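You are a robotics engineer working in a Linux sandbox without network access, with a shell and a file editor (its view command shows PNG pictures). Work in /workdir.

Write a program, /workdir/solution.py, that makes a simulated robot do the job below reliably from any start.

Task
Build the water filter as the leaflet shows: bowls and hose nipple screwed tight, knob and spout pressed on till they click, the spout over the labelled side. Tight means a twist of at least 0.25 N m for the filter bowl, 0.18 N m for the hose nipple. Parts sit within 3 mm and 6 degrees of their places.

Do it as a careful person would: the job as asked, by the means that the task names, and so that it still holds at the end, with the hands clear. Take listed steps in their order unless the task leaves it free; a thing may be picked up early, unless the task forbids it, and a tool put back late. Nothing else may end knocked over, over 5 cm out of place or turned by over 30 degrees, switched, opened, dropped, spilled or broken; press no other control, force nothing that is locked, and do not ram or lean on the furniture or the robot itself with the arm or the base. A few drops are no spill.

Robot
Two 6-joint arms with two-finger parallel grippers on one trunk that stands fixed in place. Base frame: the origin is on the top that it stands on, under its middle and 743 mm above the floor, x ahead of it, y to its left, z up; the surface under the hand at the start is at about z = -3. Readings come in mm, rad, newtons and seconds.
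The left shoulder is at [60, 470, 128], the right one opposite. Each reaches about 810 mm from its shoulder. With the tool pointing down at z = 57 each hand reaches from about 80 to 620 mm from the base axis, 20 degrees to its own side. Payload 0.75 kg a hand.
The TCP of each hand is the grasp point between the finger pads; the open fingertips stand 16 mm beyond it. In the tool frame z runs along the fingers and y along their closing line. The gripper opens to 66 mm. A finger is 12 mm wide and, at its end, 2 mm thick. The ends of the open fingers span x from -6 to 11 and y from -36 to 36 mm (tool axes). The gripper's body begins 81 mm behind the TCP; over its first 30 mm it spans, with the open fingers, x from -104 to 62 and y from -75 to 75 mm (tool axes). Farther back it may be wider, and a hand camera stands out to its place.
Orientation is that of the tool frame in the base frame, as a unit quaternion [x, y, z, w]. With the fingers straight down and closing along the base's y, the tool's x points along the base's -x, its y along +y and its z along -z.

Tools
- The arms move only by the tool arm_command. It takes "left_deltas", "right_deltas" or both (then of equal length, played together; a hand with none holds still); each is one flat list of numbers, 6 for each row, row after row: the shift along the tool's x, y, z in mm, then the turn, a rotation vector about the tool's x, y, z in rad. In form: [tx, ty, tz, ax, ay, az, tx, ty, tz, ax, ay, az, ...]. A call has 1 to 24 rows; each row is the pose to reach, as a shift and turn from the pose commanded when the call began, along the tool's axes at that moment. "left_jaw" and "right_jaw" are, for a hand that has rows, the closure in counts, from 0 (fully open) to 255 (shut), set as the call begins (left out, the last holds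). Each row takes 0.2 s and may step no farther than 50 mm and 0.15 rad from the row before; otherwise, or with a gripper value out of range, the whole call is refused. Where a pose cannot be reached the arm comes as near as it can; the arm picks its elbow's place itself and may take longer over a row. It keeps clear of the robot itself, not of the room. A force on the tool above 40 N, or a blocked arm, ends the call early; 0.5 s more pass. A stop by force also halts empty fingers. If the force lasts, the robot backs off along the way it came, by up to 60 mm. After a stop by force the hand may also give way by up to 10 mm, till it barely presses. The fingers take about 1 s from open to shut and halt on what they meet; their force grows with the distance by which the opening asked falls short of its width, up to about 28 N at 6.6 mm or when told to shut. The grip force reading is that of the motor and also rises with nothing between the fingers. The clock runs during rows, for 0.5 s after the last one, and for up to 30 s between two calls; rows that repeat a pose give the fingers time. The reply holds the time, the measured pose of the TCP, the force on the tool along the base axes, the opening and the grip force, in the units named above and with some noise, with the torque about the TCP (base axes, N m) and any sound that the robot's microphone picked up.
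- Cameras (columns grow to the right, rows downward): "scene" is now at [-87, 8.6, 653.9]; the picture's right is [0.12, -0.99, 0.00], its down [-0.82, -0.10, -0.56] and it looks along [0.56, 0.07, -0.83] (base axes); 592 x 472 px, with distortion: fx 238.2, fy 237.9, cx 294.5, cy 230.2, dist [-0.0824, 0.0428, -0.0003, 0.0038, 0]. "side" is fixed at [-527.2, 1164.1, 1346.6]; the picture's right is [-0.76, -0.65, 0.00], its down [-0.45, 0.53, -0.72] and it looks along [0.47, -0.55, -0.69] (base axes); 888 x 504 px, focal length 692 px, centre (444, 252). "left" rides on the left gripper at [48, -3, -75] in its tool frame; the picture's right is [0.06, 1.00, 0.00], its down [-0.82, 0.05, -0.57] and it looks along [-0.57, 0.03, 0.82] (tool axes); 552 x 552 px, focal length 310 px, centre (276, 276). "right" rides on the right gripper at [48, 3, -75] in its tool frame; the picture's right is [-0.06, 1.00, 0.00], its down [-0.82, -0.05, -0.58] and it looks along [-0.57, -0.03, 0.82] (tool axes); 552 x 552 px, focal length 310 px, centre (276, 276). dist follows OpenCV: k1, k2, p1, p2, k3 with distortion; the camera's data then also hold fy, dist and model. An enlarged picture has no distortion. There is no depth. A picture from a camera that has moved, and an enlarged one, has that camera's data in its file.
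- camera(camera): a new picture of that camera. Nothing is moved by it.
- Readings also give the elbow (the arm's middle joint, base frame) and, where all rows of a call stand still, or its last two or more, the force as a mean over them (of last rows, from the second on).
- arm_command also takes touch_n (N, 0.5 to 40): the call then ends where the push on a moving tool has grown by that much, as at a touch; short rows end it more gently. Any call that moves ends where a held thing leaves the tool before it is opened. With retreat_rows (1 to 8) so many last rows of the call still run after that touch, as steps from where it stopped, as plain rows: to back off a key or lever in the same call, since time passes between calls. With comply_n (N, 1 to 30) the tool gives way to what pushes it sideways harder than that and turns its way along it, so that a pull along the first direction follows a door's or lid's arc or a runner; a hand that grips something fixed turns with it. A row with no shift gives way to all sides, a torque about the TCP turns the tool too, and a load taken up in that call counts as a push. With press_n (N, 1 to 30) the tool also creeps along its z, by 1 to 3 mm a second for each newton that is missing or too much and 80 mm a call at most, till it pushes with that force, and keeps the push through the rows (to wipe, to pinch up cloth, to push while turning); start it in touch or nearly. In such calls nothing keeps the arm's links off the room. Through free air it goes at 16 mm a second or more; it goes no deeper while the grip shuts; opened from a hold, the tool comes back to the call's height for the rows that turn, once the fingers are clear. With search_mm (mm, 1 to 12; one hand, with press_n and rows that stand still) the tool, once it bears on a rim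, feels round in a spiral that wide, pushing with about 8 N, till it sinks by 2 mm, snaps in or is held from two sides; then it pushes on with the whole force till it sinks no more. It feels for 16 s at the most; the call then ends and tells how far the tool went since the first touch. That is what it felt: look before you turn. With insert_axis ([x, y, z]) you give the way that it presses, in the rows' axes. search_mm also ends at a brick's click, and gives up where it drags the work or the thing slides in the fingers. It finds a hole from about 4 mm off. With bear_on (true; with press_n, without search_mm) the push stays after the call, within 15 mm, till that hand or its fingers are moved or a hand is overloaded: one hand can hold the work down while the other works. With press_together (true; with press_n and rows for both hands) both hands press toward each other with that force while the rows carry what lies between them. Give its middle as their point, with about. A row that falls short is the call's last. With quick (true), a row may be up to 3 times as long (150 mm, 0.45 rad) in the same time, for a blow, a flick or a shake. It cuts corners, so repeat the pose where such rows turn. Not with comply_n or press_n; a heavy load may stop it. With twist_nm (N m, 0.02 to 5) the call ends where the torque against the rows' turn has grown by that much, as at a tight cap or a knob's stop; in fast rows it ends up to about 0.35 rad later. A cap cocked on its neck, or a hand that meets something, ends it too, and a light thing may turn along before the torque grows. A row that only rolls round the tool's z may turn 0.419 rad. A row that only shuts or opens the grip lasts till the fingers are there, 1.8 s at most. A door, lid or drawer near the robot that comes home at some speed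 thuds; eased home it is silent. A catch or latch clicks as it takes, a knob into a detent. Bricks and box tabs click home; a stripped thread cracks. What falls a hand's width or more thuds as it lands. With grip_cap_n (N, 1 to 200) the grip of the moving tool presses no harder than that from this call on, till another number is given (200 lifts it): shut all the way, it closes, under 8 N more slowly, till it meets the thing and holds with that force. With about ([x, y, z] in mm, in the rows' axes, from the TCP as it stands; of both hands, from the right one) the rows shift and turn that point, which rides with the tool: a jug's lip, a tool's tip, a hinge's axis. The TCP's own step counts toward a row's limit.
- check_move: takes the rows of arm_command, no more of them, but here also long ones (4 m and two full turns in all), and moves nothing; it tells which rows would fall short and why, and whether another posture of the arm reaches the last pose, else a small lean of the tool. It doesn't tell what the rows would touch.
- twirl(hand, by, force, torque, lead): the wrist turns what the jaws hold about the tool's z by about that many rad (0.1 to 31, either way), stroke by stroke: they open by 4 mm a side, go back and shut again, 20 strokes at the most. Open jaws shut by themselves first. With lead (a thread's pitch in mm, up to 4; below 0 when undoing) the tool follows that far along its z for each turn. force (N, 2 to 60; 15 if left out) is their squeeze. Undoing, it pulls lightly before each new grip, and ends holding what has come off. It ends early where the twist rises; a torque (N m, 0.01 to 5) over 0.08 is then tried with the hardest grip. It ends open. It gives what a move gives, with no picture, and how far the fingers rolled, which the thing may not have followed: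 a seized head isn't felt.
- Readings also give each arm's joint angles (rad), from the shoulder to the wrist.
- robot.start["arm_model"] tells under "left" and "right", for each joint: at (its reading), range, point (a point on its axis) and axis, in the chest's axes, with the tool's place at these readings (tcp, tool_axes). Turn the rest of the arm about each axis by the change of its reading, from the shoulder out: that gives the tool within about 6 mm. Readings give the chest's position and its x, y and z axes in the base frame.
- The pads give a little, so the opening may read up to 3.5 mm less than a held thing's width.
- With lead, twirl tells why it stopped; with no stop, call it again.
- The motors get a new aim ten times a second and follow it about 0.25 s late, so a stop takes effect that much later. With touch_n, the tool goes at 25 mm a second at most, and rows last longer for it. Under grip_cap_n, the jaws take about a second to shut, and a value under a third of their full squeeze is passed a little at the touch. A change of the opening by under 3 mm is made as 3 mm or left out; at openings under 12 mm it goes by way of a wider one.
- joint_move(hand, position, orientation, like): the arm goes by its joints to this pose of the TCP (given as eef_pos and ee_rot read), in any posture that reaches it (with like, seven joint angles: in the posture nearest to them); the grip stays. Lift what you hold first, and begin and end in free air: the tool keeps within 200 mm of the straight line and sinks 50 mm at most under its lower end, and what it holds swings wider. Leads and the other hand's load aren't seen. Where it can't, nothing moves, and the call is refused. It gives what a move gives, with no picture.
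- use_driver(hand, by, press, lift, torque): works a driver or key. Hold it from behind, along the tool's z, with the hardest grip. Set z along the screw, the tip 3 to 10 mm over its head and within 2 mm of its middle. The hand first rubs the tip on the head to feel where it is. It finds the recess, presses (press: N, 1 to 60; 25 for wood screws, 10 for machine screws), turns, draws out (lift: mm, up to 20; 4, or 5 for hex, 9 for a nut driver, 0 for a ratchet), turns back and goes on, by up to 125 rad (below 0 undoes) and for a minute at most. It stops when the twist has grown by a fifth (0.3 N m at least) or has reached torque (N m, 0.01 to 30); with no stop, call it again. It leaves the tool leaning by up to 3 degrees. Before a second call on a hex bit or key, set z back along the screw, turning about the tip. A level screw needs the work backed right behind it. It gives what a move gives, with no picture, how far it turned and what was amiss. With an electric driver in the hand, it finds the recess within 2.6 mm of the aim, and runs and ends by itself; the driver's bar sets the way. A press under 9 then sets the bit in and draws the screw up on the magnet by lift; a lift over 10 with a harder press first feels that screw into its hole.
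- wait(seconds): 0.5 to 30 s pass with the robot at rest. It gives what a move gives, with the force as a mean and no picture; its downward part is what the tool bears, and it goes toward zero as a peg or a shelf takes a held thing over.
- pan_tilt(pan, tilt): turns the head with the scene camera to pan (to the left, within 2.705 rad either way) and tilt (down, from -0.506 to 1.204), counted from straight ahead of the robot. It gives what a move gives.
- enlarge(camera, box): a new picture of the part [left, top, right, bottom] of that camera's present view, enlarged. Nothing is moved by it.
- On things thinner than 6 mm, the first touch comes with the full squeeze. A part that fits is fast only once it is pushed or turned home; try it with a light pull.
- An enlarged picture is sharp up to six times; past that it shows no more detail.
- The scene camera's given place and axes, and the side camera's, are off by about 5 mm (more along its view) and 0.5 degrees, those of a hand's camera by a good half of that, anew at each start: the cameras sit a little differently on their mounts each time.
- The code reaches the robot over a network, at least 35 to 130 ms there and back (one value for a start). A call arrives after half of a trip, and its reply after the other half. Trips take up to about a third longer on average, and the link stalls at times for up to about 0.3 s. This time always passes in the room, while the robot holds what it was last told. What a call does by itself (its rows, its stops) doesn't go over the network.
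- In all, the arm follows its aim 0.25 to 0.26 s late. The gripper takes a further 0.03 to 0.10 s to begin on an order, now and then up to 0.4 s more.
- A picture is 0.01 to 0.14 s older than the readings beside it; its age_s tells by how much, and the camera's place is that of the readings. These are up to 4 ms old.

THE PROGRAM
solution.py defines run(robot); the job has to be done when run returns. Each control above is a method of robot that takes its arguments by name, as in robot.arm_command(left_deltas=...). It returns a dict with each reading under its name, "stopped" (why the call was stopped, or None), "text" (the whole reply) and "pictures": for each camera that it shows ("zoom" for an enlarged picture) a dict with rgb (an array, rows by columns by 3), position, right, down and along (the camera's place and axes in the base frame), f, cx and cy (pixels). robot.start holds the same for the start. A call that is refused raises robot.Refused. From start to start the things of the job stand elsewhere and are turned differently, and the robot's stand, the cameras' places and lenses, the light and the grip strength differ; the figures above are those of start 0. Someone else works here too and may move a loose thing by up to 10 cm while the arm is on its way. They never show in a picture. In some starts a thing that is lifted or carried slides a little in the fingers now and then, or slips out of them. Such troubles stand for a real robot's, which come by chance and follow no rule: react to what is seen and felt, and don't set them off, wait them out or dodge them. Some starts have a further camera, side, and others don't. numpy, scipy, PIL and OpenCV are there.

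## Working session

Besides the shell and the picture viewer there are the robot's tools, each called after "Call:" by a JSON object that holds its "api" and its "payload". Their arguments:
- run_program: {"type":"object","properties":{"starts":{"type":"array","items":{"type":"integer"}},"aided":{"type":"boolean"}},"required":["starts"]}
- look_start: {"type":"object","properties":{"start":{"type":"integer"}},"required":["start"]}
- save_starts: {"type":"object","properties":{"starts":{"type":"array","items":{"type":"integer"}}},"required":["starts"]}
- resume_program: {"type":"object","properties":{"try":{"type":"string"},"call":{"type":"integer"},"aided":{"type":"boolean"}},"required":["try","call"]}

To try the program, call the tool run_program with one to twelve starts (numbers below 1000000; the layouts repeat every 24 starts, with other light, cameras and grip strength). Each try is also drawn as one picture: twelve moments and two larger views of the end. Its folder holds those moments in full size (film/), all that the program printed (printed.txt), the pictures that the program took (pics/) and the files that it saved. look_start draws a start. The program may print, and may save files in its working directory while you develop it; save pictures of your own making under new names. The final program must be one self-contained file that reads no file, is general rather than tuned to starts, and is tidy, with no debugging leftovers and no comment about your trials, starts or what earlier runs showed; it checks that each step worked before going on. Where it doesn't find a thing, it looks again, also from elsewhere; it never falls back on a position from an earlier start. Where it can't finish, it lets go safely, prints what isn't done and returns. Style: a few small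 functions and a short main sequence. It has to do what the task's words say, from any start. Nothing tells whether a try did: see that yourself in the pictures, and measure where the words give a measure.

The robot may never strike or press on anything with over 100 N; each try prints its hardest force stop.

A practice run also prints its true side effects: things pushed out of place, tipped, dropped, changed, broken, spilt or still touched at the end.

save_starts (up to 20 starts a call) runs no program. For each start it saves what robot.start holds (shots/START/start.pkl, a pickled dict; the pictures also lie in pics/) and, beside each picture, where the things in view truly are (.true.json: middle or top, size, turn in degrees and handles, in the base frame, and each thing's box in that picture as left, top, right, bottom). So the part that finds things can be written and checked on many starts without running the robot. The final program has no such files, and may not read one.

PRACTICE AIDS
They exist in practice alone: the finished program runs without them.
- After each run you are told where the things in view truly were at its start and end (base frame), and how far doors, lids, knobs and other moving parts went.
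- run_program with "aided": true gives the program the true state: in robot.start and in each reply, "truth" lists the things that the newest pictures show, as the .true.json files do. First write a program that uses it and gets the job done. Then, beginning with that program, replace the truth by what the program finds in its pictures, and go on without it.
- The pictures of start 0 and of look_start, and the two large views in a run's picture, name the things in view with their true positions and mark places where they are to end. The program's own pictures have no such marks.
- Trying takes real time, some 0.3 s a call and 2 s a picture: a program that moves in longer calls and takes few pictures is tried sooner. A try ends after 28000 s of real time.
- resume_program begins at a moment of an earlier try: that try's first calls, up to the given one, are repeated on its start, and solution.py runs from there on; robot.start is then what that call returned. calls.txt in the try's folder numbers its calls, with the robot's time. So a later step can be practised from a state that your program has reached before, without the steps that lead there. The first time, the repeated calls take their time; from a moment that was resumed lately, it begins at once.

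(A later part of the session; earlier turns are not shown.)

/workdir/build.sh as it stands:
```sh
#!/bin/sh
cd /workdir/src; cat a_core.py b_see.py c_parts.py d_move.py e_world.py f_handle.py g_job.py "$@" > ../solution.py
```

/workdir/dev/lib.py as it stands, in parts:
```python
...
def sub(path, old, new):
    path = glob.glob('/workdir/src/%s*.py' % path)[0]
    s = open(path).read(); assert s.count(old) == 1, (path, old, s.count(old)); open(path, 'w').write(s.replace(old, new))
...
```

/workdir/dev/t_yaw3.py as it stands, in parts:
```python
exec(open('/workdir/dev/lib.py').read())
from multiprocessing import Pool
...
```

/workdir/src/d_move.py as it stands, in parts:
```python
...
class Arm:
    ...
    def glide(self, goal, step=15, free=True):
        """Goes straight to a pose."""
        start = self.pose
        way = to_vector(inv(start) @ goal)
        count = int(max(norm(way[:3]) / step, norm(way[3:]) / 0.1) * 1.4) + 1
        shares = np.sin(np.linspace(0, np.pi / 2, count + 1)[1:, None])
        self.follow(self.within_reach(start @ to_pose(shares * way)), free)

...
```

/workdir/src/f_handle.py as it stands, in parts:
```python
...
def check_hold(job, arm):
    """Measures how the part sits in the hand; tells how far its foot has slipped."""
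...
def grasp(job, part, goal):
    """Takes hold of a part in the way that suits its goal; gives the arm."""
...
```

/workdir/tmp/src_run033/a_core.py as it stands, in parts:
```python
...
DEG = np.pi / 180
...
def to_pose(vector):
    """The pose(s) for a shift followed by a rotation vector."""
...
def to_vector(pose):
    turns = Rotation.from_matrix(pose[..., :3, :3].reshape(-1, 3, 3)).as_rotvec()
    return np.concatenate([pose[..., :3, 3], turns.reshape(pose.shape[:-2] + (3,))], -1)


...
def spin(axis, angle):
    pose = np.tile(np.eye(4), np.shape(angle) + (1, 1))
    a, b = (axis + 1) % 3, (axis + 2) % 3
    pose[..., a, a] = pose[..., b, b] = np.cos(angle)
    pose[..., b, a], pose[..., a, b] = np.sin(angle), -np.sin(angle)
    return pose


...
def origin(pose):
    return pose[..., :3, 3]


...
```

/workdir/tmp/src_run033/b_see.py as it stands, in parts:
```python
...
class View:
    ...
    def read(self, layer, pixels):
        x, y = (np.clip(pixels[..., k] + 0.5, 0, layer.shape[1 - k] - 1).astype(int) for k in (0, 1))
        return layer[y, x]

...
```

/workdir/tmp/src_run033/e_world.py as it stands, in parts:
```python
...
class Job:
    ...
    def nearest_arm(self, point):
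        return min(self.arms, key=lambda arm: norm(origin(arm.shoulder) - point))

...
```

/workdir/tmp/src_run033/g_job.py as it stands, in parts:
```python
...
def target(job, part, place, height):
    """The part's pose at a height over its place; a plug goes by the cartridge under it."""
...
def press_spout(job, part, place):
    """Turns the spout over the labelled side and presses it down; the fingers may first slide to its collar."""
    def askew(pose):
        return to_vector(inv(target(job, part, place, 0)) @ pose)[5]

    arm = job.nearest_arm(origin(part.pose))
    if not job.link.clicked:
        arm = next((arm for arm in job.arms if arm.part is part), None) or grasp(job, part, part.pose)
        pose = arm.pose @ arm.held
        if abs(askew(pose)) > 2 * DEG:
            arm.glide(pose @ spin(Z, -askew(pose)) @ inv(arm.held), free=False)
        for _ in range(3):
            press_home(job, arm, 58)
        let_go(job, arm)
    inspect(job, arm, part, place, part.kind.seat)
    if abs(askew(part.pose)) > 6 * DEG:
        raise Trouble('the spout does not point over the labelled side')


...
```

```bash
cd /workdir && cat > tmp/e.py <<'EOF'
exec(open('/workdir/dev/lib.py').read())
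sub('g_', '''    def askew(pose):
        return to_vector(inv(target(job, part, place, 0)) @ pose)[5]

    arm = job.nearest_arm(origin(part.pose))
    if not job.link.clicked:
        arm = next((arm for arm in job.arms if arm.part is part), None) or grasp(job, part, part.pose)
        pose = arm.pose @ arm.held
        if abs(askew(pose)) > 2 * DEG:
            arm.glide(pose @ spin(Z, -askew(pose)) @ inv(arm.held), free=False)
''', '''    def askew():
        return to_vector(inv(target(job, part, place, 0)) @ part.pose) * [0, 0, 0, 1, 1, 1]

    arm = job.nearest_arm(origin(part.pose))
    if not job.link.clicked:
        arm = next((arm for arm in job.arms if arm.part is part), None) or grasp(job, part, part.pose)
        check_hold(job, arm)
        if norm(askew()) > 2 * DEG:
            arm.glide(part.pose @ to_pose(-askew()) @ inv(arm.held), free=False)
''')
sub('g_', "    if abs(askew(part.pose)) > 6 * DEG:", "    if norm(askew()) > 6 * DEG:")
EOF
python tmp/e.py; sed -n 1,136p src/a_core.py; ./build.sh; python dev/lint.py
```

```text
"""Builds the water filter with two arms.

The filter head is the yardstick: both arms and all cameras are calibrated on it, and every part
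is then found, taken, measured in the hand, fitted and checked by matching outlines to pictures.
Lengths are in mm, angles in rad, and poses are 4 x 4 matrices.
"""
import itertools
import re
from dataclasses import dataclass

import cv2
import numpy as np
from numpy.linalg import inv, norm
from scipy.sparse.csgraph import dijkstra
from scipy.spatial.transform import Rotation

X, Y, Z = range(3)
DEG = np.pi / 180
RANDOM = np.random.default_rng(0)


class Trouble(Exception):
    """A step did not work."""


# ------------------------------------------------------------------ poses and fitting

def to_pose(vector):
    """The pose(s) for a shift followed by a rotation vector."""
    vector = np.asarray(vector, float)
    pose = np.tile(np.eye(4), vector.shape[:-1] + (1, 1))
    turns = Rotation.from_rotvec(vector[..., 3:].reshape(-1, 3)).as_matrix()
    pose[..., :3, :3] = turns.reshape(vector.shape[:-1] + (3, 3))
    pose[..., :3, 3] = vector[..., :3]
    return pose


def to_vector(pose):
    turns = Rotation.from_matrix(pose[..., :3, :3].reshape(-1, 3, 3)).as_rotvec()
    return np.concatenate([pose[..., :3, 3], turns.reshape(pose.shape[:-2] + (3,))], -1)


def shift(x=0.0, y=0.0, z=0.0):
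    offset = np.stack(np.broadcast_arrays(x, y, z), -1)
    pose = np.tile(np.eye(4), offset.shape[:-1] + (1, 1))
    pose[..., :3, 3] = offset
    return pose


def spin(axis, angle):
    pose = np.tile(np.eye(4), np.shape(angle) + (1, 1))
    a, b = (axis + 1) % 3, (axis + 2) % 3
    pose[..., a, a] = pose[..., b, b] = np.cos(angle)
    pose[..., b, a], pose[..., a, b] = np.sin(angle), -np.sin(angle)
    return pose


def apply(pose, points):
    """The points (n x 3) carried by the pose(s)."""
    return points @ np.swapaxes(pose[..., :3, :3], -1, -2) + pose[..., None, :3, 3]


def origin(pose):
    return pose[..., :3, 3]


def lean(pose):
    """The angle between a pose's z axis and the vertical."""
    return np.arccos(np.clip(pose[..., 2, 2], -1, 1))


def unit(vectors):
    return vectors / (norm(vectors, axis=-1, keepdims=True) + 1e-9)


def righted(pose, up=(0, 0, 1)):
    """The pose(s), turned on the spot so that their own direction `up` is vertical."""
    vertical = pose[..., 2, :3]
    turn = unit(np.cross(up, vertical)) * np.arccos(np.clip(vertical @ up, -1, 1))[..., None]
    return pose @ to_pose(np.concatenate([np.zeros_like(turn), turn], -1))


def best(entries):
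    """The one of some (score, ...) entries that has the highest score."""
    return max(entries, key=lambda entry: entry[0])


def jacobian(function, x, step=1e-4):
    value = function(x)
    return np.stack([function(x + d) - value for d in step * np.eye(len(x))], -1) / step


def solve(misses, x, outlier, rounds=3):
    """Robust least squares for unknowns of unit spread; misses over `outlier` count less."""
    for _ in range(rounds):
        miss, slope = misses(x), jacobian(misses, x)
        weighted = slope.T / (1 + (miss / outlier) ** 2)
        x = x - np.linalg.solve(weighted @ slope + np.eye(len(x)), weighted @ miss + x)
    return x


# ------------------------------------------------------------------ the arms' kinematics

LOWEST = np.array([-2.2, -1.7, 0.42, -2.0, 0.3, -2.97])
HIGHEST = np.array([2.2, 1.15, 2.95, 2.0, 2.12, 2.97])
SOFTNESS = np.array([0, 0.16, 0.18, 0.2, 0.6, 0]) * DEG  # per N m
ELBOW_OFFSET, LINK, HAND_LENGTH = 59.55, 300.0, 199.7


def frames(q):
    """Elbow, wrist and tool poses, seen from the shoulder, for joint angles q."""
    q = np.moveaxis(q, -1, 0)
    elbow = spin(Z, q[0]) @ spin(Y, q[1]) @ shift(ELBOW_OFFSET, 0, LINK) @ spin(Y, q[2])
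    wrist = elbow @ shift(z=LINK) @ spin(Z, q[3]) @ spin(Y, q[4])
    return elbow, wrist, wrist @ spin(Z, q[5]) @ shift(z=HAND_LENGTH)


def joint_angles(tool):
    """The joint angles for tool pose(s) seen from the shoulder; out of reach, the arm is straight."""
    x, y, z = np.moveaxis(origin(tool) - HAND_LENGTH * tool[..., :3, 2], -1, 0)
    upper, skew = np.hypot(ELBOW_OFFSET, LINK), np.arctan2(ELBOW_OFFSET, LINK)
    cosine = (x * x + y * y + z * z - upper ** 2 - LINK ** 2) / (2 * upper * LINK)
    bend = np.arccos(np.clip(cosine, -1, 1))
    swing = np.arctan2(y, x)
    pitch = np.arctan2(np.hypot(x, y), z) - np.arctan2(LINK * np.sin(bend), upper + LINK * np.cos(bend))
    hand = spin(Y, -pitch - bend) @ spin(Z, -swing) @ tool
    return np.stack([swing, pitch - skew, bend + skew, np.arctan2(hand[..., 1, 2], hand[..., 0, 2]),
                     lean(hand), np.arctan2(hand[..., 2, 1], -hand[..., 2, 0])], -1)


def sag(q, load=0.0):
    """How far the soft joints give way to the arm's weight and to a load, in N, at the tool."""
    def energy(angles):
        return 1e-3 * np.dot([8.4, 8.4, 3.3 + load], [frame[2, 3] for frame in frames(angles)])
    return -jacobian(energy, q) * SOFTNESS

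unused {'_'}
unused methods []
1947 lines; longer than 120: []
```

```bash
cd /workdir && ./build.sh z_dev.py && python -c "import ast;ast.parse(open('/workdir/solution.py').read())"
```

```text
(no output)
```

Call:
{"api": "run_program", "payload": {"starts": [180,181,182,183,184,185,186,187,188,189,195,202]}}

```text
start 180: the program ran to its end; ended at 1264 s after 904 calls; force stops 0; side effects: none; picture: runs/036_start180/film.png
truly, at the start (base frame, mm): rubber seal middle [249.0, 540.0, 18.0], turned -84.0 degrees; sediment cartridge middle [448.0, 340.0, 47.0], turned -121.0 degrees; end plug middle [190.0, -159.0, 12.0], turned -118.0 degrees; rubber seal middle [257.0, 460.0, 18.0], turned -84.0 degrees; carbon cartridge middle [456.0, 450.0, 47.0], turned -110.0 degrees; end plug middle [169.0, -49.0, 12.0], turned -98.0 degrees; rubber seal middle [266.0, 380.0, 18.0], turned -84.0 degrees; clay cartridge middle [427.0, 245.0, 47.0], turned -59.0 degrees; end plug middle [276.0, -170.0, 12.0], turned -104.0 degrees; inlet sieve middle [373.0, 342.0, 13.0], turned -80.0 degrees; filter bowl middle [460.0, 89.0, 66.0], turned -87.0 degrees; filter bowl middle [445.0, -87.0, 66.0], turned -115.0 degrees; filter bowl middle [485.0, -203.0, 66.0], turned -78.0 degrees; hose nipple middle [343.0, 485.0, 21.0], turned -105.0 degrees; filter tap knob middle [136.0, -230.0, 10.0], turned -63.0 degrees; filter spout middle [404.0, -304.0, 97.0], turned -128.0 degrees
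truly, at the end (base frame, mm): rubber seal middle [287.0, 201.0, 36.0], turned -130.0 degrees; sediment cartridge middle [287.0, 200.0, 81.0], turned -152.0 degrees; end plug middle [285.0, 109.0, 132.0], turned -104.0 degrees; rubber seal middle [284.0, 20.0, 36.0], turned -142.0 degrees; carbon cartridge middle [285.0, 110.0, 81.0], turned -170.0 degrees; end plug middle [287.0, 199.0, 131.0], turned -70.0 degrees; rubber seal middle [286.0, 111.0, 36.0], turned -146.0 degrees; clay cartridge middle [283.0, 20.0, 81.0], turned -91.0 degrees; end plug middle [282.0, 20.0, 132.0], turned -30.0 degrees; inlet sieve middle [289.0, 274.0, 52.0], turned -98.0 degrees; filter bowl middle [287.0, 200.0, 104.0], turned -69.0 degrees; filter bowl middle [285.0, 110.0, 104.0], turned -141.0 degrees; filter bowl middle [283.0, 20.0, 104.0], turned -29.0 degrees; hose nipple middle [289.0, 274.0, 66.0], turned -15.0 degrees; filter tap knob middle [305.0, -58.0, 53.0], turned -169.0 degrees; filter spout middle [222.0, -55.0, 115.0], turned -93.0 degrees
The filter is built.
real 2171 s, cpu 176, 216 MB

start 181: the program ran to its end; ended at 1359 s after 901 calls; force stops 0; side effects: none; picture: runs/036_start181/film.png
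truly, at the start (base frame, mm): rubber seal middle [295.0, 490.0, 11.0], turned -101.0 degrees; sediment cartridge middle [460.0, 319.0, 38.0], turned -127.0 degrees; end plug middle [90.0, -117.0, 3.0], turned -128.0 degrees; rubber seal middle [282.0, 422.0, 11.0], turned -101.0 degrees; carbon cartridge middle [481.0, 403.0, 38.0], turned -78.0 degrees; end plug middle [156.0, -100.0, 3.0], turned -110.0 degrees; rubber seal middle [269.0, 354.0, 11.0], turned -101.0 degrees; clay cartridge middle [447.0, 137.0, 38.0], turned -85.0 degrees; end plug middle [325.0, -228.0, 3.0], turned -105.0 degrees; inlet sieve middle [447.0, 252.0, 4.0], turned -95.0 degrees; filter bowl middle [396.0, -43.0, 56.0], turned -91.0 degrees; filter bowl middle [506.0, -133.0, 56.0], turned -108.0 degrees; filter bowl middle [423.0, -276.0, 56.0], turned -87.0 degrees; hose nipple middle [392.0, 433.0, 12.0], turned -109.0 degrees; filter tap knob middle [340.0, -293.0, 2.0], turned -101.0 degrees; filter spout middle [331.0, -373.0, 87.0], turned -85.0 degrees
truly, at the end (base frame, mm): rubber seal middle [295.0, 3.0, 27.0], turned 177.0 degrees; sediment cartridge middle [305.0, 180.0, 71.0], turned -160.0 degrees; end plug middle [301.0, 91.0, 121.0], turned -86.0 degrees; rubber seal middle [302.0, 92.0, 27.0], turned -150.0 degrees; carbon cartridge middle [301.0, 92.0, 71.0], turned -126.0 degrees; end plug middle [305.0, 179.0, 121.0], turned -83.0 degrees; rubber seal middle [305.0, 180.0, 27.0], turned -151.0 degrees; clay cartridge middle [296.0, 3.0, 71.0], turned -119.0 degrees; end plug middle [295.0, 3.0, 120.0], turned -153.0 degrees; inlet sieve middle [310.0, 252.0, 43.0], turned -56.0 degrees; filter bowl middle [305.0, 180.0, 93.0], turned -149.0 degrees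; filter bowl middle [296.0, 4.0, 93.0], turned -150.0 degrees; filter bowl middle [301.0, 92.0, 93.0], turned 105.0 degrees; hose nipple middle [309.0, 252.0, 56.0], turned 77.0 degrees; filter tap knob middle [315.0, -74.0, 43.0], turned -165.0 degrees; filter spout middle [234.0, -69.0, 104.0], turned -94.0 degrees
Setback: the right arm was stopped: stopped in row 6 (right hand): the held thing left the tool; the commanded pose is now the measured one.
The filter is built.
real 2377 s, cpu 194, 213 MB

start 182: the program ran to its end; ended at 1343 s after 903 calls; force stops 0; side effects: none; picture: runs/036_start182/film.png
truly, at the start (base frame, mm): rubber seal middle [196.0, 450.0, 9.0], turned -94.0 degrees; sediment cartridge middle [471.0, 229.0, 43.0], turned -89.0 degrees; end plug middle [203.0, -277.0, 4.0], turned -89.0 degrees; rubber seal middle [191.0, 376.0, 9.0], turned -94.0 degrees; carbon cartridge middle [404.0, 377.0, 43.0], turned -101.0 degrees; end plug middle [441.0, -124.0, 4.0], turned -82.0 degrees; rubber seal middle [186.0, 303.0, 9.0], turned -94.0 degrees; clay cartridge middle [405.0, 175.0, 43.0], turned -65.0 degrees; end plug middle [400.0, -299.0, 4.0], turned -73.0 degrees; inlet sieve middle [284.0, 302.0, 5.0], turned -115.0 degrees; filter bowl middle [442.0, -38.0, 64.0], turned -75.0 degrees; filter bowl middle [459.0, -197.0, 64.0], turned -97.0 degrees; filter bowl middle [528.0, -299.0, 64.0], turned -120.0 degrees; hose nipple middle [473.0, 288.0, 14.0], turned -58.0 degrees; filter tap knob middle [285.0, -379.0, 3.0], turned -75.0 degrees; filter spout middle [412.0, -407.0, 99.0], turned -95.0 degrees
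truly, at the end (base frame, mm): rubber seal middle [309.0, -101.0, 31.0], turned 54.0 degrees; sediment cartridge middle [303.0, 98.0, 81.0], turned -117.0 degrees; end plug middle [303.0, 98.0, 136.0], turned -177.0 degrees; rubber seal middle [306.0, -2.0, 31.0], turned 27.0 degrees; carbon cartridge middle [304.0, -2.0, 81.0], turned -144.0 degrees; end plug middle [307.0, -100.0, 136.0], turned 10.0 degrees; rubber seal middle [302.0, 99.0, 31.0], turned -154.0 degrees; clay cartridge middle [307.0, -101.0, 81.0], turned -62.0 degrees; end plug middle [304.0, -1.0, 137.0], turned -101.0 degrees; inlet sieve middle [300.0, 180.0, 49.0], turned -129.0 degrees; filter bowl middle [303.0, 98.0, 106.0], turned -78.0 degrees; filter bowl middle [308.0, -101.0, 106.0], turned -85.0 degrees; filter bowl middle [305.0, -1.0, 106.0], turned -93.0 degrees; hose nipple middle [301.0, 180.0, 64.0], turned 110.0 degrees; filter tap knob middle [336.0, -186.0, 50.0], turned -57.0 degrees; filter spout middle [245.0, -188.0, 119.0], turned -89.0 degrees
The filter is built.
real 2235 s, cpu 193, 211 MB

start 183: the program ran to its end; ended at 1255 s after 856 calls; force stops 0; side effects: none; picture: runs/036_start183/film.png
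truly, at the start (base frame, mm): rubber seal middle [286.0, 507.0, 19.0], turned -98.0 degrees; sediment cartridge middle [497.0, 304.0, 51.0], turned -117.0 degrees; end plug middle [300.0, -226.0, 13.0], turned -62.0 degrees; rubber seal middle [276.0, 433.0, 19.0], turned -98.0 degrees; carbon cartridge middle [461.0, 433.0, 51.0], turned -78.0 degrees; end plug middle [169.0, -105.0, 13.0], turned -116.0 degrees; rubber seal middle [266.0, 360.0, 19.0], turned -98.0 degrees; clay cartridge middle [485.0, 224.0, 51.0], turned -76.0 degrees; end plug middle [326.0, -166.0, 13.0], turned -109.0 degrees; inlet sieve middle [399.0, 379.0, 14.0], turned -109.0 degrees; filter bowl middle [478.0, 64.0, 72.0], turned -103.0 degrees; filter bowl middle [396.0, -87.0, 72.0], turned -92.0 degrees; filter bowl middle [413.0, -247.0, 72.0], turned -100.0 degrees; hose nipple middle [365.0, 460.0, 22.0], turned -88.0 degrees; filter tap knob middle [104.0, -170.0, 11.0], turned -102.0 degrees; filter spout middle [364.0, -345.0, 106.0], turned -87.0 degrees
truly, at the end (base frame, mm): rubber seal middle [300.0, 192.0, 39.0], turned -146.0 degrees; sediment cartridge middle [301.0, 192.0, 88.0], turned -151.0 degrees; end plug middle [295.0, 95.0, 143.0], turned 85.0 degrees; rubber seal middle [295.0, 93.0, 39.0], turned -160.0 degrees; carbon cartridge middle [295.0, 95.0, 88.0], turned -127.0 degrees; end plug middle [301.0, 191.0, 144.0], turned -89.0 degrees; rubber seal middle [290.0, -2.0, 39.0], turned -146.0 degrees; clay cartridge middle [290.0, -3.0, 88.0], turned -110.0 degrees; end plug middle [289.0, -3.0, 143.0], turned -128.0 degrees; inlet sieve middle [305.0, 272.0, 57.0], turned -158.0 degrees; filter bowl middle [300.0, 192.0, 113.0], turned -63.0 degrees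; filter bowl middle [295.0, 95.0, 113.0], turned -39.0 degrees; filter bowl middle [289.0, -3.0, 113.0], turned -32.0 degrees; hose nipple middle [305.0, 272.0, 72.0], turned 18.0 degrees; filter tap knob middle [310.0, -89.0, 57.0], turned 148.0 degrees; filter spout middle [221.0, -83.0, 125.0], turned -95.0 degrees
The filter is built.
real 2110 s, cpu 179, 216 MB

start 184: the program ran to its end; ended at 1314 s after 897 calls; force stops 0; side effects: none; picture: runs/036_start184/film.png
truly, at the start (base frame, mm): rubber seal middle [294.0, 563.0, 19.0], turned -92.0 degrees; sediment cartridge middle [441.0, 348.0, 53.0], turned -68.0 degrees; end plug middle [120.0, -109.0, 13.0], turned -58.0 degrees; rubber seal middle [292.0, 491.0, 19.0], turned -92.0 degrees; carbon cartridge middle [443.0, 476.0, 53.0], turned -96.0 degrees; end plug middle [231.0, -159.0, 13.0], turned -107.0 degrees; rubber seal middle [289.0, 419.0, 19.0], turned -92.0 degrees; clay cartridge middle [411.0, 166.0, 53.0], turned -59.0 degrees; end plug middle [287.0, -143.0, 13.0], turned -110.0 degrees; inlet sieve middle [404.0, 271.0, 14.0], turned -76.0 degrees; filter bowl middle [433.0, 11.0, 74.0], turned -97.0 degrees; filter bowl middle [413.0, -95.0, 74.0], turned -93.0 degrees; filter bowl middle [370.0, -213.0, 74.0], turned -113.0 degrees; hose nipple middle [366.0, 481.0, 23.0], turned -78.0 degrees; filter tap knob middle [168.0, -211.0, 12.0], turned -123.0 degrees; filter spout middle [239.0, -317.0, 110.0], turned -89.0 degrees
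truly, at the end (base frame, mm): rubber seal middle [277.0, 40.0, 40.0], turned -153.0 degrees; sediment cartridge middle [289.0, 242.0, 91.0], turned -102.0 degrees; end plug middle [289.0, 242.0, 147.0], turned -17.0 degrees; rubber seal middle [288.0, 243.0, 40.0], turned -141.0 degrees; carbon cartridge middle [282.0, 142.0, 91.0], turned -145.0 degrees; end plug middle [282.0, 141.0, 149.0], turned -80.0 degrees; rubber seal middle [283.0, 143.0, 40.0], turned -140.0 degrees; clay cartridge middle [275.0, 41.0, 91.0], turned -78.0 degrees; end plug middle [275.0, 42.0, 148.0], turned -39.0 degrees; inlet sieve middle [294.0, 325.0, 59.0], turned -38.0 degrees; filter bowl middle [288.0, 242.0, 117.0], turned -128.0 degrees; filter bowl middle [282.0, 142.0, 117.0], turned -94.0 degrees; filter bowl middle [275.0, 41.0, 117.0], turned -144.0 degrees; hose nipple middle [293.0, 325.0, 74.0], turned 119.0 degrees; filter tap knob middle [296.0, -48.0, 59.0], turned 128.0 degrees; filter spout middle [204.0, -41.0, 129.0], turned -96.0 degrees
Setback: the seal is not where it was.
The filter is built.
real 2298 s, cpu 213, 216 MB

start 185: the program ran to its end; ended at 1237 s after 865 calls; force stops 0; side effects: none; picture: runs/036_start185/film.png
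truly, at the start (base frame, mm): rubber seal middle [257.0, 532.0, 11.0], turned -92.0 degrees; sediment cartridge middle [450.0, 310.0, 42.0], turned -121.0 degrees; end plug middle [92.0, -110.0, 6.0], turned -117.0 degrees; rubber seal middle [255.0, 455.0, 11.0], turned -92.0 degrees; carbon cartridge middle [411.0, 444.0, 42.0], turned -68.0 degrees; end plug middle [263.0, -193.0, 6.0], turned -73.0 degrees; rubber seal middle [252.0, 377.0, 11.0], turned -92.0 degrees; clay cartridge middle [441.0, 165.0, 42.0], turned -81.0 degrees; end plug middle [237.0, -128.0, 6.0], turned -87.0 degrees; inlet sieve middle [374.0, 273.0, 7.0], turned -70.0 degrees; filter bowl middle [396.0, 76.0, 61.0], turned -85.0 degrees; filter bowl middle [439.0, -18.0, 61.0], turned -69.0 degrees; filter bowl middle [476.0, -177.0, 61.0], turned -109.0 degrees; hose nipple middle [419.0, 379.0, 15.0], turned -97.0 degrees; filter tap knob middle [147.0, -201.0, 5.0], turned -109.0 degrees; filter spout middle [348.0, -337.0, 92.0], turned -123.0 degrees
truly, at the end (base frame, mm): rubber seal middle [287.0, 206.0, 30.0], turned -139.0 degrees; sediment cartridge middle [286.0, 207.0, 76.0], turned -137.0 degrees; end plug middle [286.0, 206.0, 126.0], turned -73.0 degrees; rubber seal middle [282.0, 26.0, 30.0], turned -155.0 degrees; carbon cartridge middle [285.0, 116.0, 76.0], turned -132.0 degrees; end plug middle [282.0, 27.0, 126.0], turned -15.0 degrees; rubber seal middle [284.0, 117.0, 30.0], turned -156.0 degrees; clay cartridge middle [282.0, 27.0, 76.0], turned -113.0 degrees; end plug middle [285.0, 116.0, 127.0], turned -60.0 degrees; inlet sieve middle [289.0, 280.0, 47.0], turned -117.0 degrees; filter bowl middle [287.0, 206.0, 99.0], turned 125.0 degrees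; filter bowl middle [284.0, 116.0, 99.0], turned 126.0 degrees; filter bowl middle [282.0, 26.0, 99.0], turned 102.0 degrees; hose nipple middle [289.0, 280.0, 60.0], turned 6.0 degrees; filter tap knob middle [304.0, -52.0, 47.0], turned 144.0 degrees; filter spout middle [221.0, -49.0, 110.0], turned -93.0 degrees
The filter is built.
real 2163 s, cpu 174, 227 MB

start 186: the program ran to its end; ended at 1369 s after 883 calls; force stops 0; side effects: none; picture: runs/036_start186/film.png
truly, at the start (base frame, mm): rubber seal middle [142.0, 238.0, 11.0], turned -99.0 degrees; sediment cartridge middle [370.0, 157.0, 43.0], turned -107.0 degrees; end plug middle [163.0, -299.0, 5.0], turned -120.0 degrees; rubber seal middle [130.0, 163.0, 11.0], turned -99.0 degrees; carbon cartridge middle [375.0, 291.0, 43.0], turned -116.0 degrees; end plug middle [393.0, -315.0, 5.0], turned -80.0 degrees; rubber seal middle [119.0, 88.0, 11.0], turned -99.0 degrees; clay cartridge middle [415.0, 54.0, 43.0], turned -65.0 degrees; end plug middle [340.0, -338.0, 5.0], turned -80.0 degrees; inlet sieve middle [249.0, 180.0, 6.0], turned -80.0 degrees; filter bowl middle [396.0, -127.0, 63.0], turned -65.0 degrees; filter bowl middle [410.0, -219.0, 63.0], turned -80.0 degrees; filter bowl middle [486.0, -305.0, 63.0], turned -71.0 degrees; hose nipple middle [242.0, 261.0, 15.0], turned -72.0 degrees; filter tap knob middle [176.0, -362.0, 4.0], turned -87.0 degrees; filter spout middle [319.0, -481.0, 96.0], turned -117.0 degrees
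truly, at the end (base frame, mm): rubber seal middle [280.0, -168.0, 31.0], turned 53.0 degrees; sediment cartridge middle [272.0, 21.0, 79.0], turned -120.0 degrees; end plug middle [276.0, -74.0, 134.0], turned -118.0 degrees; rubber seal middle [277.0, -72.0, 31.0], turned 54.0 degrees; carbon cartridge middle [276.0, -74.0, 79.0], turned -129.0 degrees; end plug middle [280.0, -169.0, 132.0], turned 87.0 degrees; rubber seal middle [272.0, 21.0, 31.0], turned 175.0 degrees; clay cartridge middle [279.0, -169.0, 79.0], turned -63.0 degrees; end plug middle [272.0, 22.0, 132.0], turned -92.0 degrees; inlet sieve middle [269.0, 100.0, 49.0], turned -93.0 degrees; filter bowl middle [272.0, 22.0, 103.0], turned 167.0 degrees; filter bowl middle [276.0, -74.0, 103.0], turned 153.0 degrees; filter bowl middle [280.0, -169.0, 103.0], turned -170.0 degrees; hose nipple middle [269.0, 100.0, 63.0], turned -56.0 degrees; filter tap knob middle [309.0, -250.0, 49.0], turned -159.0 degrees; filter spout middle [221.0, -254.0, 115.0], turned -88.0 degrees
The filter is built.
real 2320 s, cpu 193, 216 MB

start 187: the program ran to its end; ended at 1401 s after 928 calls; force stops 0; side effects: none; picture: runs/036_start187/film.png
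truly, at the start (base frame, mm): rubber seal middle [263.0, 449.0, 15.0], turned -121.0 degrees; sediment cartridge middle [423.0, 186.0, 49.0], turned -128.0 degrees; end plug middle [165.0, -144.0, 9.0], turned -105.0 degrees; rubber seal middle [223.0, 382.0, 15.0], turned -121.0 degrees; carbon cartridge middle [506.0, 315.0, 49.0], turned -107.0 degrees; end plug middle [176.0, -264.0, 9.0], turned -113.0 degrees; rubber seal middle [183.0, 316.0, 15.0], turned -121.0 degrees; clay cartridge middle [484.0, 49.0, 49.0], turned -120.0 degrees; end plug middle [251.0, -315.0, 9.0], turned -117.0 degrees; inlet sieve middle [378.0, 122.0, 11.0], turned -122.0 degrees; filter bowl middle [423.0, -62.0, 70.0], turned -116.0 degrees; filter bowl middle [426.0, -229.0, 70.0], turned -100.0 degrees; filter bowl middle [391.0, -324.0, 70.0], turned -94.0 degrees; hose nipple middle [378.0, 340.0, 19.0], turned -90.0 degrees; filter tap knob middle [117.0, -269.0, 8.0], turned -82.0 degrees; filter spout middle [321.0, -404.0, 105.0], turned -122.0 degrees
truly, at the end (base frame, mm): rubber seal middle [282.0, 94.0, 36.0], turned -153.0 degrees; sediment cartridge middle [282.0, 94.0, 87.0], turned -147.0 degrees; end plug middle [283.0, 93.0, 142.0], turned -124.0 degrees; rubber seal middle [276.0, -7.0, 36.0], turned -155.0 degrees; carbon cartridge middle [276.0, -6.0, 87.0], turned -156.0 degrees; end plug middle [276.0, -5.0, 142.0], turned 169.0 degrees; rubber seal middle [270.0, -105.0, 36.0], turned -173.0 degrees; clay cartridge middle [270.0, -106.0, 87.0], turned -154.0 degrees; end plug middle [270.0, -106.0, 143.0], turned -105.0 degrees; inlet sieve middle [288.0, 175.0, 55.0], turned 158.0 degrees; filter bowl middle [283.0, 94.0, 112.0], turned -174.0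 degrees; filter bowl middle [276.0, -6.0, 112.0], turned -112.0 degrees; filter bowl middle [270.0, -105.0, 112.0], turned -105.0 degrees; hose nipple middle [288.0, 176.0, 70.0], turned 180.0 degrees; filter tap knob middle [291.0, -193.0, 55.0], turned 170.0 degrees; filter spout middle [199.0, -187.0, 124.0], turned -95.0 degrees
The filter is built.
real 2280 s, cpu 187, 213 MB

start 188: the program ran to its end; ended at 1299 s after 889 calls; force stops 0; side effects: none; picture: runs/036_start188/film.png
truly, at the start (base frame, mm): rubber seal middle [229.0, 539.0, 11.0], turned -95.0 degrees; sediment cartridge middle [494.0, 256.0, 40.0], turned -114.0 degrees; end plug middle [101.0, -142.0, 5.0], turned -63.0 degrees; rubber seal middle [222.0, 461.0, 11.0], turned -95.0 degrees; carbon cartridge middle [508.0, 380.0, 40.0], turned -117.0 degrees; end plug middle [286.0, -144.0, 5.0], turned -129.0 degrees; rubber seal middle [215.0, 383.0, 11.0], turned -95.0 degrees; clay cartridge middle [452.0, 159.0, 40.0], turned -70.0 degrees; end plug middle [304.0, -221.0, 5.0], turned -89.0 degrees; inlet sieve middle [453.0, 320.0, 6.0], turned -121.0 degrees; filter bowl middle [446.0, 6.0, 59.0], turned -68.0 degrees; filter bowl middle [435.0, -110.0, 59.0], turned -111.0 degrees; filter bowl middle [462.0, -201.0, 59.0], turned -86.0 degrees; hose nipple middle [386.0, 432.0, 14.0], turned -75.0 degrees; filter tap knob middle [179.0, -106.0, 4.0], turned -55.0 degrees; filter spout middle [310.0, -375.0, 89.0], turned -71.0 degrees
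truly, at the end (base frame, mm): rubber seal middle [308.0, 11.0, 29.0], turned 156.0 degrees; sediment cartridge middle [315.0, 185.0, 73.0], turned -132.0 degrees; end plug middle [315.0, 185.0, 124.0], turned -20.0 degrees; rubber seal middle [312.0, 97.0, 29.0], turned -156.0 degrees; carbon cartridge middle [312.0, 98.0, 73.0], turned -166.0 degrees; end plug middle [308.0, 10.0, 123.0], turned -132.0 degrees; rubber seal middle [314.0, 185.0, 29.0], turned -144.0 degrees; clay cartridge middle [308.0, 9.0, 73.0], turned -88.0 degrees; end plug middle [311.0, 98.0, 123.0], turned 178.0 degrees; inlet sieve middle [317.0, 257.0, 45.0], turned -108.0 degrees; filter bowl middle [314.0, 185.0, 96.0], turned -10.0 degrees; filter bowl middle [311.0, 97.0, 96.0], turned -84.0 degrees; filter bowl middle [308.0, 9.0, 96.0], turned -16.0 degrees; hose nipple middle [317.0, 257.0, 58.0], turned 169.0 degrees; filter tap knob middle [328.0, -67.0, 46.0], turned -147.0 degrees; filter spout middle [248.0, -64.0, 107.0], turned -92.0 degrees
Setback: the seal is not where it was.
The filter is built.
real 2225 s, cpu 198, 216 MB

start 189: the program ran to its end; ended at 1323 s after 877 calls; force stops 0; side effects: none; picture: runs/036_start189/film.png
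truly, at the start (base frame, mm): rubber seal middle [248.0, 543.0, 13.0], turned -86.0 degrees; sediment cartridge middle [417.0, 328.0, 44.0], turned -96.0 degrees; end plug middle [205.0, -116.0, 7.0], turned -127.0 degrees; rubber seal middle [253.0, 465.0, 13.0], turned -86.0 degrees; carbon cartridge middle [497.0, 439.0, 44.0], turned -63.0 degrees; end plug middle [154.0, -7.0, 7.0], turned -124.0 degrees; rubber seal middle [258.0, 387.0, 13.0], turned -86.0 degrees; clay cartridge middle [424.0, 253.0, 44.0], turned -118.0 degrees; end plug middle [334.0, -192.0, 7.0], turned -64.0 degrees; inlet sieve middle [333.0, 401.0, 8.0], turned -99.0 degrees; filter bowl middle [437.0, -21.0, 63.0], turned -100.0 degrees; filter bowl middle [402.0, -118.0, 63.0], turned -90.0 degrees; filter bowl middle [427.0, -235.0, 63.0], turned -101.0 degrees; hose nipple middle [385.0, 427.0, 16.0], turned -102.0 degrees; filter tap knob middle [258.0, -219.0, 6.0], turned -89.0 degrees; filter spout middle [225.0, -298.0, 95.0], turned -85.0 degrees
truly, at the end (base frame, mm): rubber seal middle [303.0, 217.0, 32.0], turned -130.0 degrees; sediment cartridge middle [303.0, 215.0, 79.0], turned -116.0 degrees; end plug middle [295.0, 124.0, 130.0], turned -103.0 degrees; rubber seal middle [295.0, 125.0, 32.0], turned -136.0 degrees; carbon cartridge middle [295.0, 124.0, 79.0], turned -26.0 degrees; end plug middle [303.0, 215.0, 131.0], turned -84.0 degrees; rubber seal middle [285.0, 32.0, 32.0], turned -150.0 degrees; clay cartridge middle [286.0, 31.0, 79.0], turned -154.0 degrees; end plug middle [286.0, 32.0, 130.0], turned 6.0 degrees; inlet sieve middle [310.0, 292.0, 49.0], turned -121.0 degrees; filter bowl middle [303.0, 216.0, 102.0], turned -27.0 degrees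; filter bowl middle [294.0, 124.0, 102.0], turned -76.0 degrees; filter bowl middle [285.0, 32.0, 102.0], turned -14.0 degrees; hose nipple middle [310.0, 292.0, 63.0], turned 143.0 degrees; filter tap knob middle [302.0, -50.0, 50.0], turned 177.0 degrees; filter spout middle [218.0, -42.0, 114.0], turned -96.0 degrees
Setback: the left arm was stopped: stopped in row 9 (left hand): the held thing left the tool; the commanded pose is now the measured one.
The filter is built.
real 2375 s, cpu 269, 214 MB

start 195: the program ran to its end; ended at 1235 s after 841 calls; force stops 0; side effects: none; picture: runs/036_start195/film.png
truly, at the start (base frame, mm): rubber seal middle [196.0, 560.0, 18.0], turned -76.0 degrees; sediment cartridge middle [423.0, 387.0, 51.0], turned -93.0 degrees; end plug middle [103.0, -75.0, 12.0], turned -71.0 degrees; rubber seal middle [213.0, 492.0, 18.0], turned -76.0 degrees; carbon cartridge middle [415.0, 459.0, 51.0], turned -85.0 degrees; end plug middle [203.0, -160.0, 12.0], turned -102.0 degrees; rubber seal middle [230.0, 423.0, 18.0], turned -76.0 degrees; clay cartridge middle [398.0, 150.0, 51.0], turned -119.0 degrees; end plug middle [291.0, -197.0, 12.0], turned -97.0 degrees; inlet sieve middle [295.0, 365.0, 13.0], turned -88.0 degrees; filter bowl middle [400.0, -20.0, 72.0], turned -87.0 degrees; filter bowl middle [432.0, -125.0, 72.0], turned -97.0 degrees; filter bowl middle [447.0, -216.0, 72.0], turned -103.0 degrees; hose nipple middle [322.0, 449.0, 22.0], turned -62.0 degrees; filter tap knob middle [208.0, -226.0, 10.0], turned -65.0 degrees; filter spout middle [381.0, -302.0, 106.0], turned -127.0 degrees
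truly, at the end (base frame, mm): rubber seal middle [290.0, 202.0, 38.0], turned -138.0 degrees; sediment cartridge middle [288.0, 203.0, 88.0], turned -96.0 degrees; end plug middle [288.0, 203.0, 145.0], turned -44.0 degrees; rubber seal middle [279.0, 4.0, 38.0], turned -155.0 degrees; carbon cartridge middle [284.0, 104.0, 88.0], turned -133.0 degrees; end plug middle [284.0, 104.0, 144.0], turned -58.0 degrees; rubber seal middle [283.0, 105.0, 38.0], turned -154.0 degrees; clay cartridge middle [278.0, 5.0, 88.0], turned -138.0 degrees; end plug middle [279.0, 5.0, 144.0], turned -41.0 degrees; inlet sieve middle [293.0, 283.0, 57.0], turned -92.0 degrees; filter bowl middle [289.0, 203.0, 113.0], turned -139.0 degrees; filter bowl middle [284.0, 104.0, 113.0], turned -75.0 degrees; filter bowl middle [279.0, 5.0, 113.0], turned -96.0 degrees; hose nipple middle [293.0, 284.0, 71.0], turned -148.0 degrees; filter tap knob middle [300.0, -81.0, 57.0], turned -173.0 degrees; filter spout middle [210.0, -76.0, 125.0], turned -94.0 degrees
The filter is built.
real 2089 s, cpu 181, 218 MB

start 202: the program ran to its end; ended at 1308 s after 887 calls; force stops 0; side effects: none; picture: runs/036_start202/film.png
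truly, at the start (base frame, mm): rubber seal middle [273.0, 530.0, 11.0], turned -101.0 degrees; sediment cartridge middle [433.0, 330.0, 46.0], turned -106.0 degrees; end plug middle [143.0, -60.0, 7.0], turned -104.0 degrees; rubber seal middle [258.0, 454.0, 11.0], turned -101.0 degrees; carbon cartridge middle [488.0, 393.0, 46.0], turned -104.0 degrees; end plug middle [275.0, -188.0, 7.0], turned -116.0 degrees; rubber seal middle [244.0, 379.0, 11.0], turned -101.0 degrees; clay cartridge middle [437.0, 245.0, 46.0], turned -120.0 degrees; end plug middle [378.0, -194.0, 7.0], turned -78.0 degrees; inlet sieve middle [356.0, 365.0, 8.0], turned -125.0 degrees; filter bowl middle [433.0, 74.0, 68.0], turned -95.0 degrees; filter bowl middle [422.0, -112.0, 68.0], turned -102.0 degrees; filter bowl middle [461.0, -222.0, 68.0], turned -96.0 degrees; hose nipple middle [355.0, 467.0, 17.0], turned -79.0 degrees; filter tap knob middle [139.0, -149.0, 5.0], turned -113.0 degrees; filter spout middle [397.0, -374.0, 103.0], turned -78.0 degrees
truly, at the end (base frame, mm): rubber seal middle [301.0, -11.0, 34.0], turned -167.0 degrees; sediment cartridge middle [318.0, 189.0, 84.0], turned -142.0 degrees; end plug middle [317.0, 189.0, 140.0], turned -80.0 degrees; rubber seal middle [309.0, 89.0, 34.0], turned -152.0 degrees; carbon cartridge middle [309.0, 89.0, 84.0], turned -154.0 degrees; end plug middle [309.0, 89.0, 140.0], turned 133.0 degrees; rubber seal middle [317.0, 188.0, 34.0], turned -136.0 degrees; clay cartridge middle [301.0, -12.0, 84.0], turned -155.0 degrees; end plug middle [301.0, -11.0, 140.0], turned 21.0 degrees; inlet sieve middle [324.0, 271.0, 52.0], turned -145.0 degrees; filter bowl middle [318.0, 188.0, 110.0], turned -120.0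 degrees; filter bowl middle [309.0, 88.0, 110.0], turned -83.0 degrees; filter bowl middle [300.0, -11.0, 110.0], turned -76.0 degrees; hose nipple middle [325.0, 270.0, 67.0], turned 142.0 degrees; filter tap knob middle [319.0, -100.0, 53.0], turned 141.0 degrees; filter spout middle [228.0, -91.0, 122.0], turned -96.0 degrees
The filter is built.
real 2291 s, cpu 179, 215 MB
```

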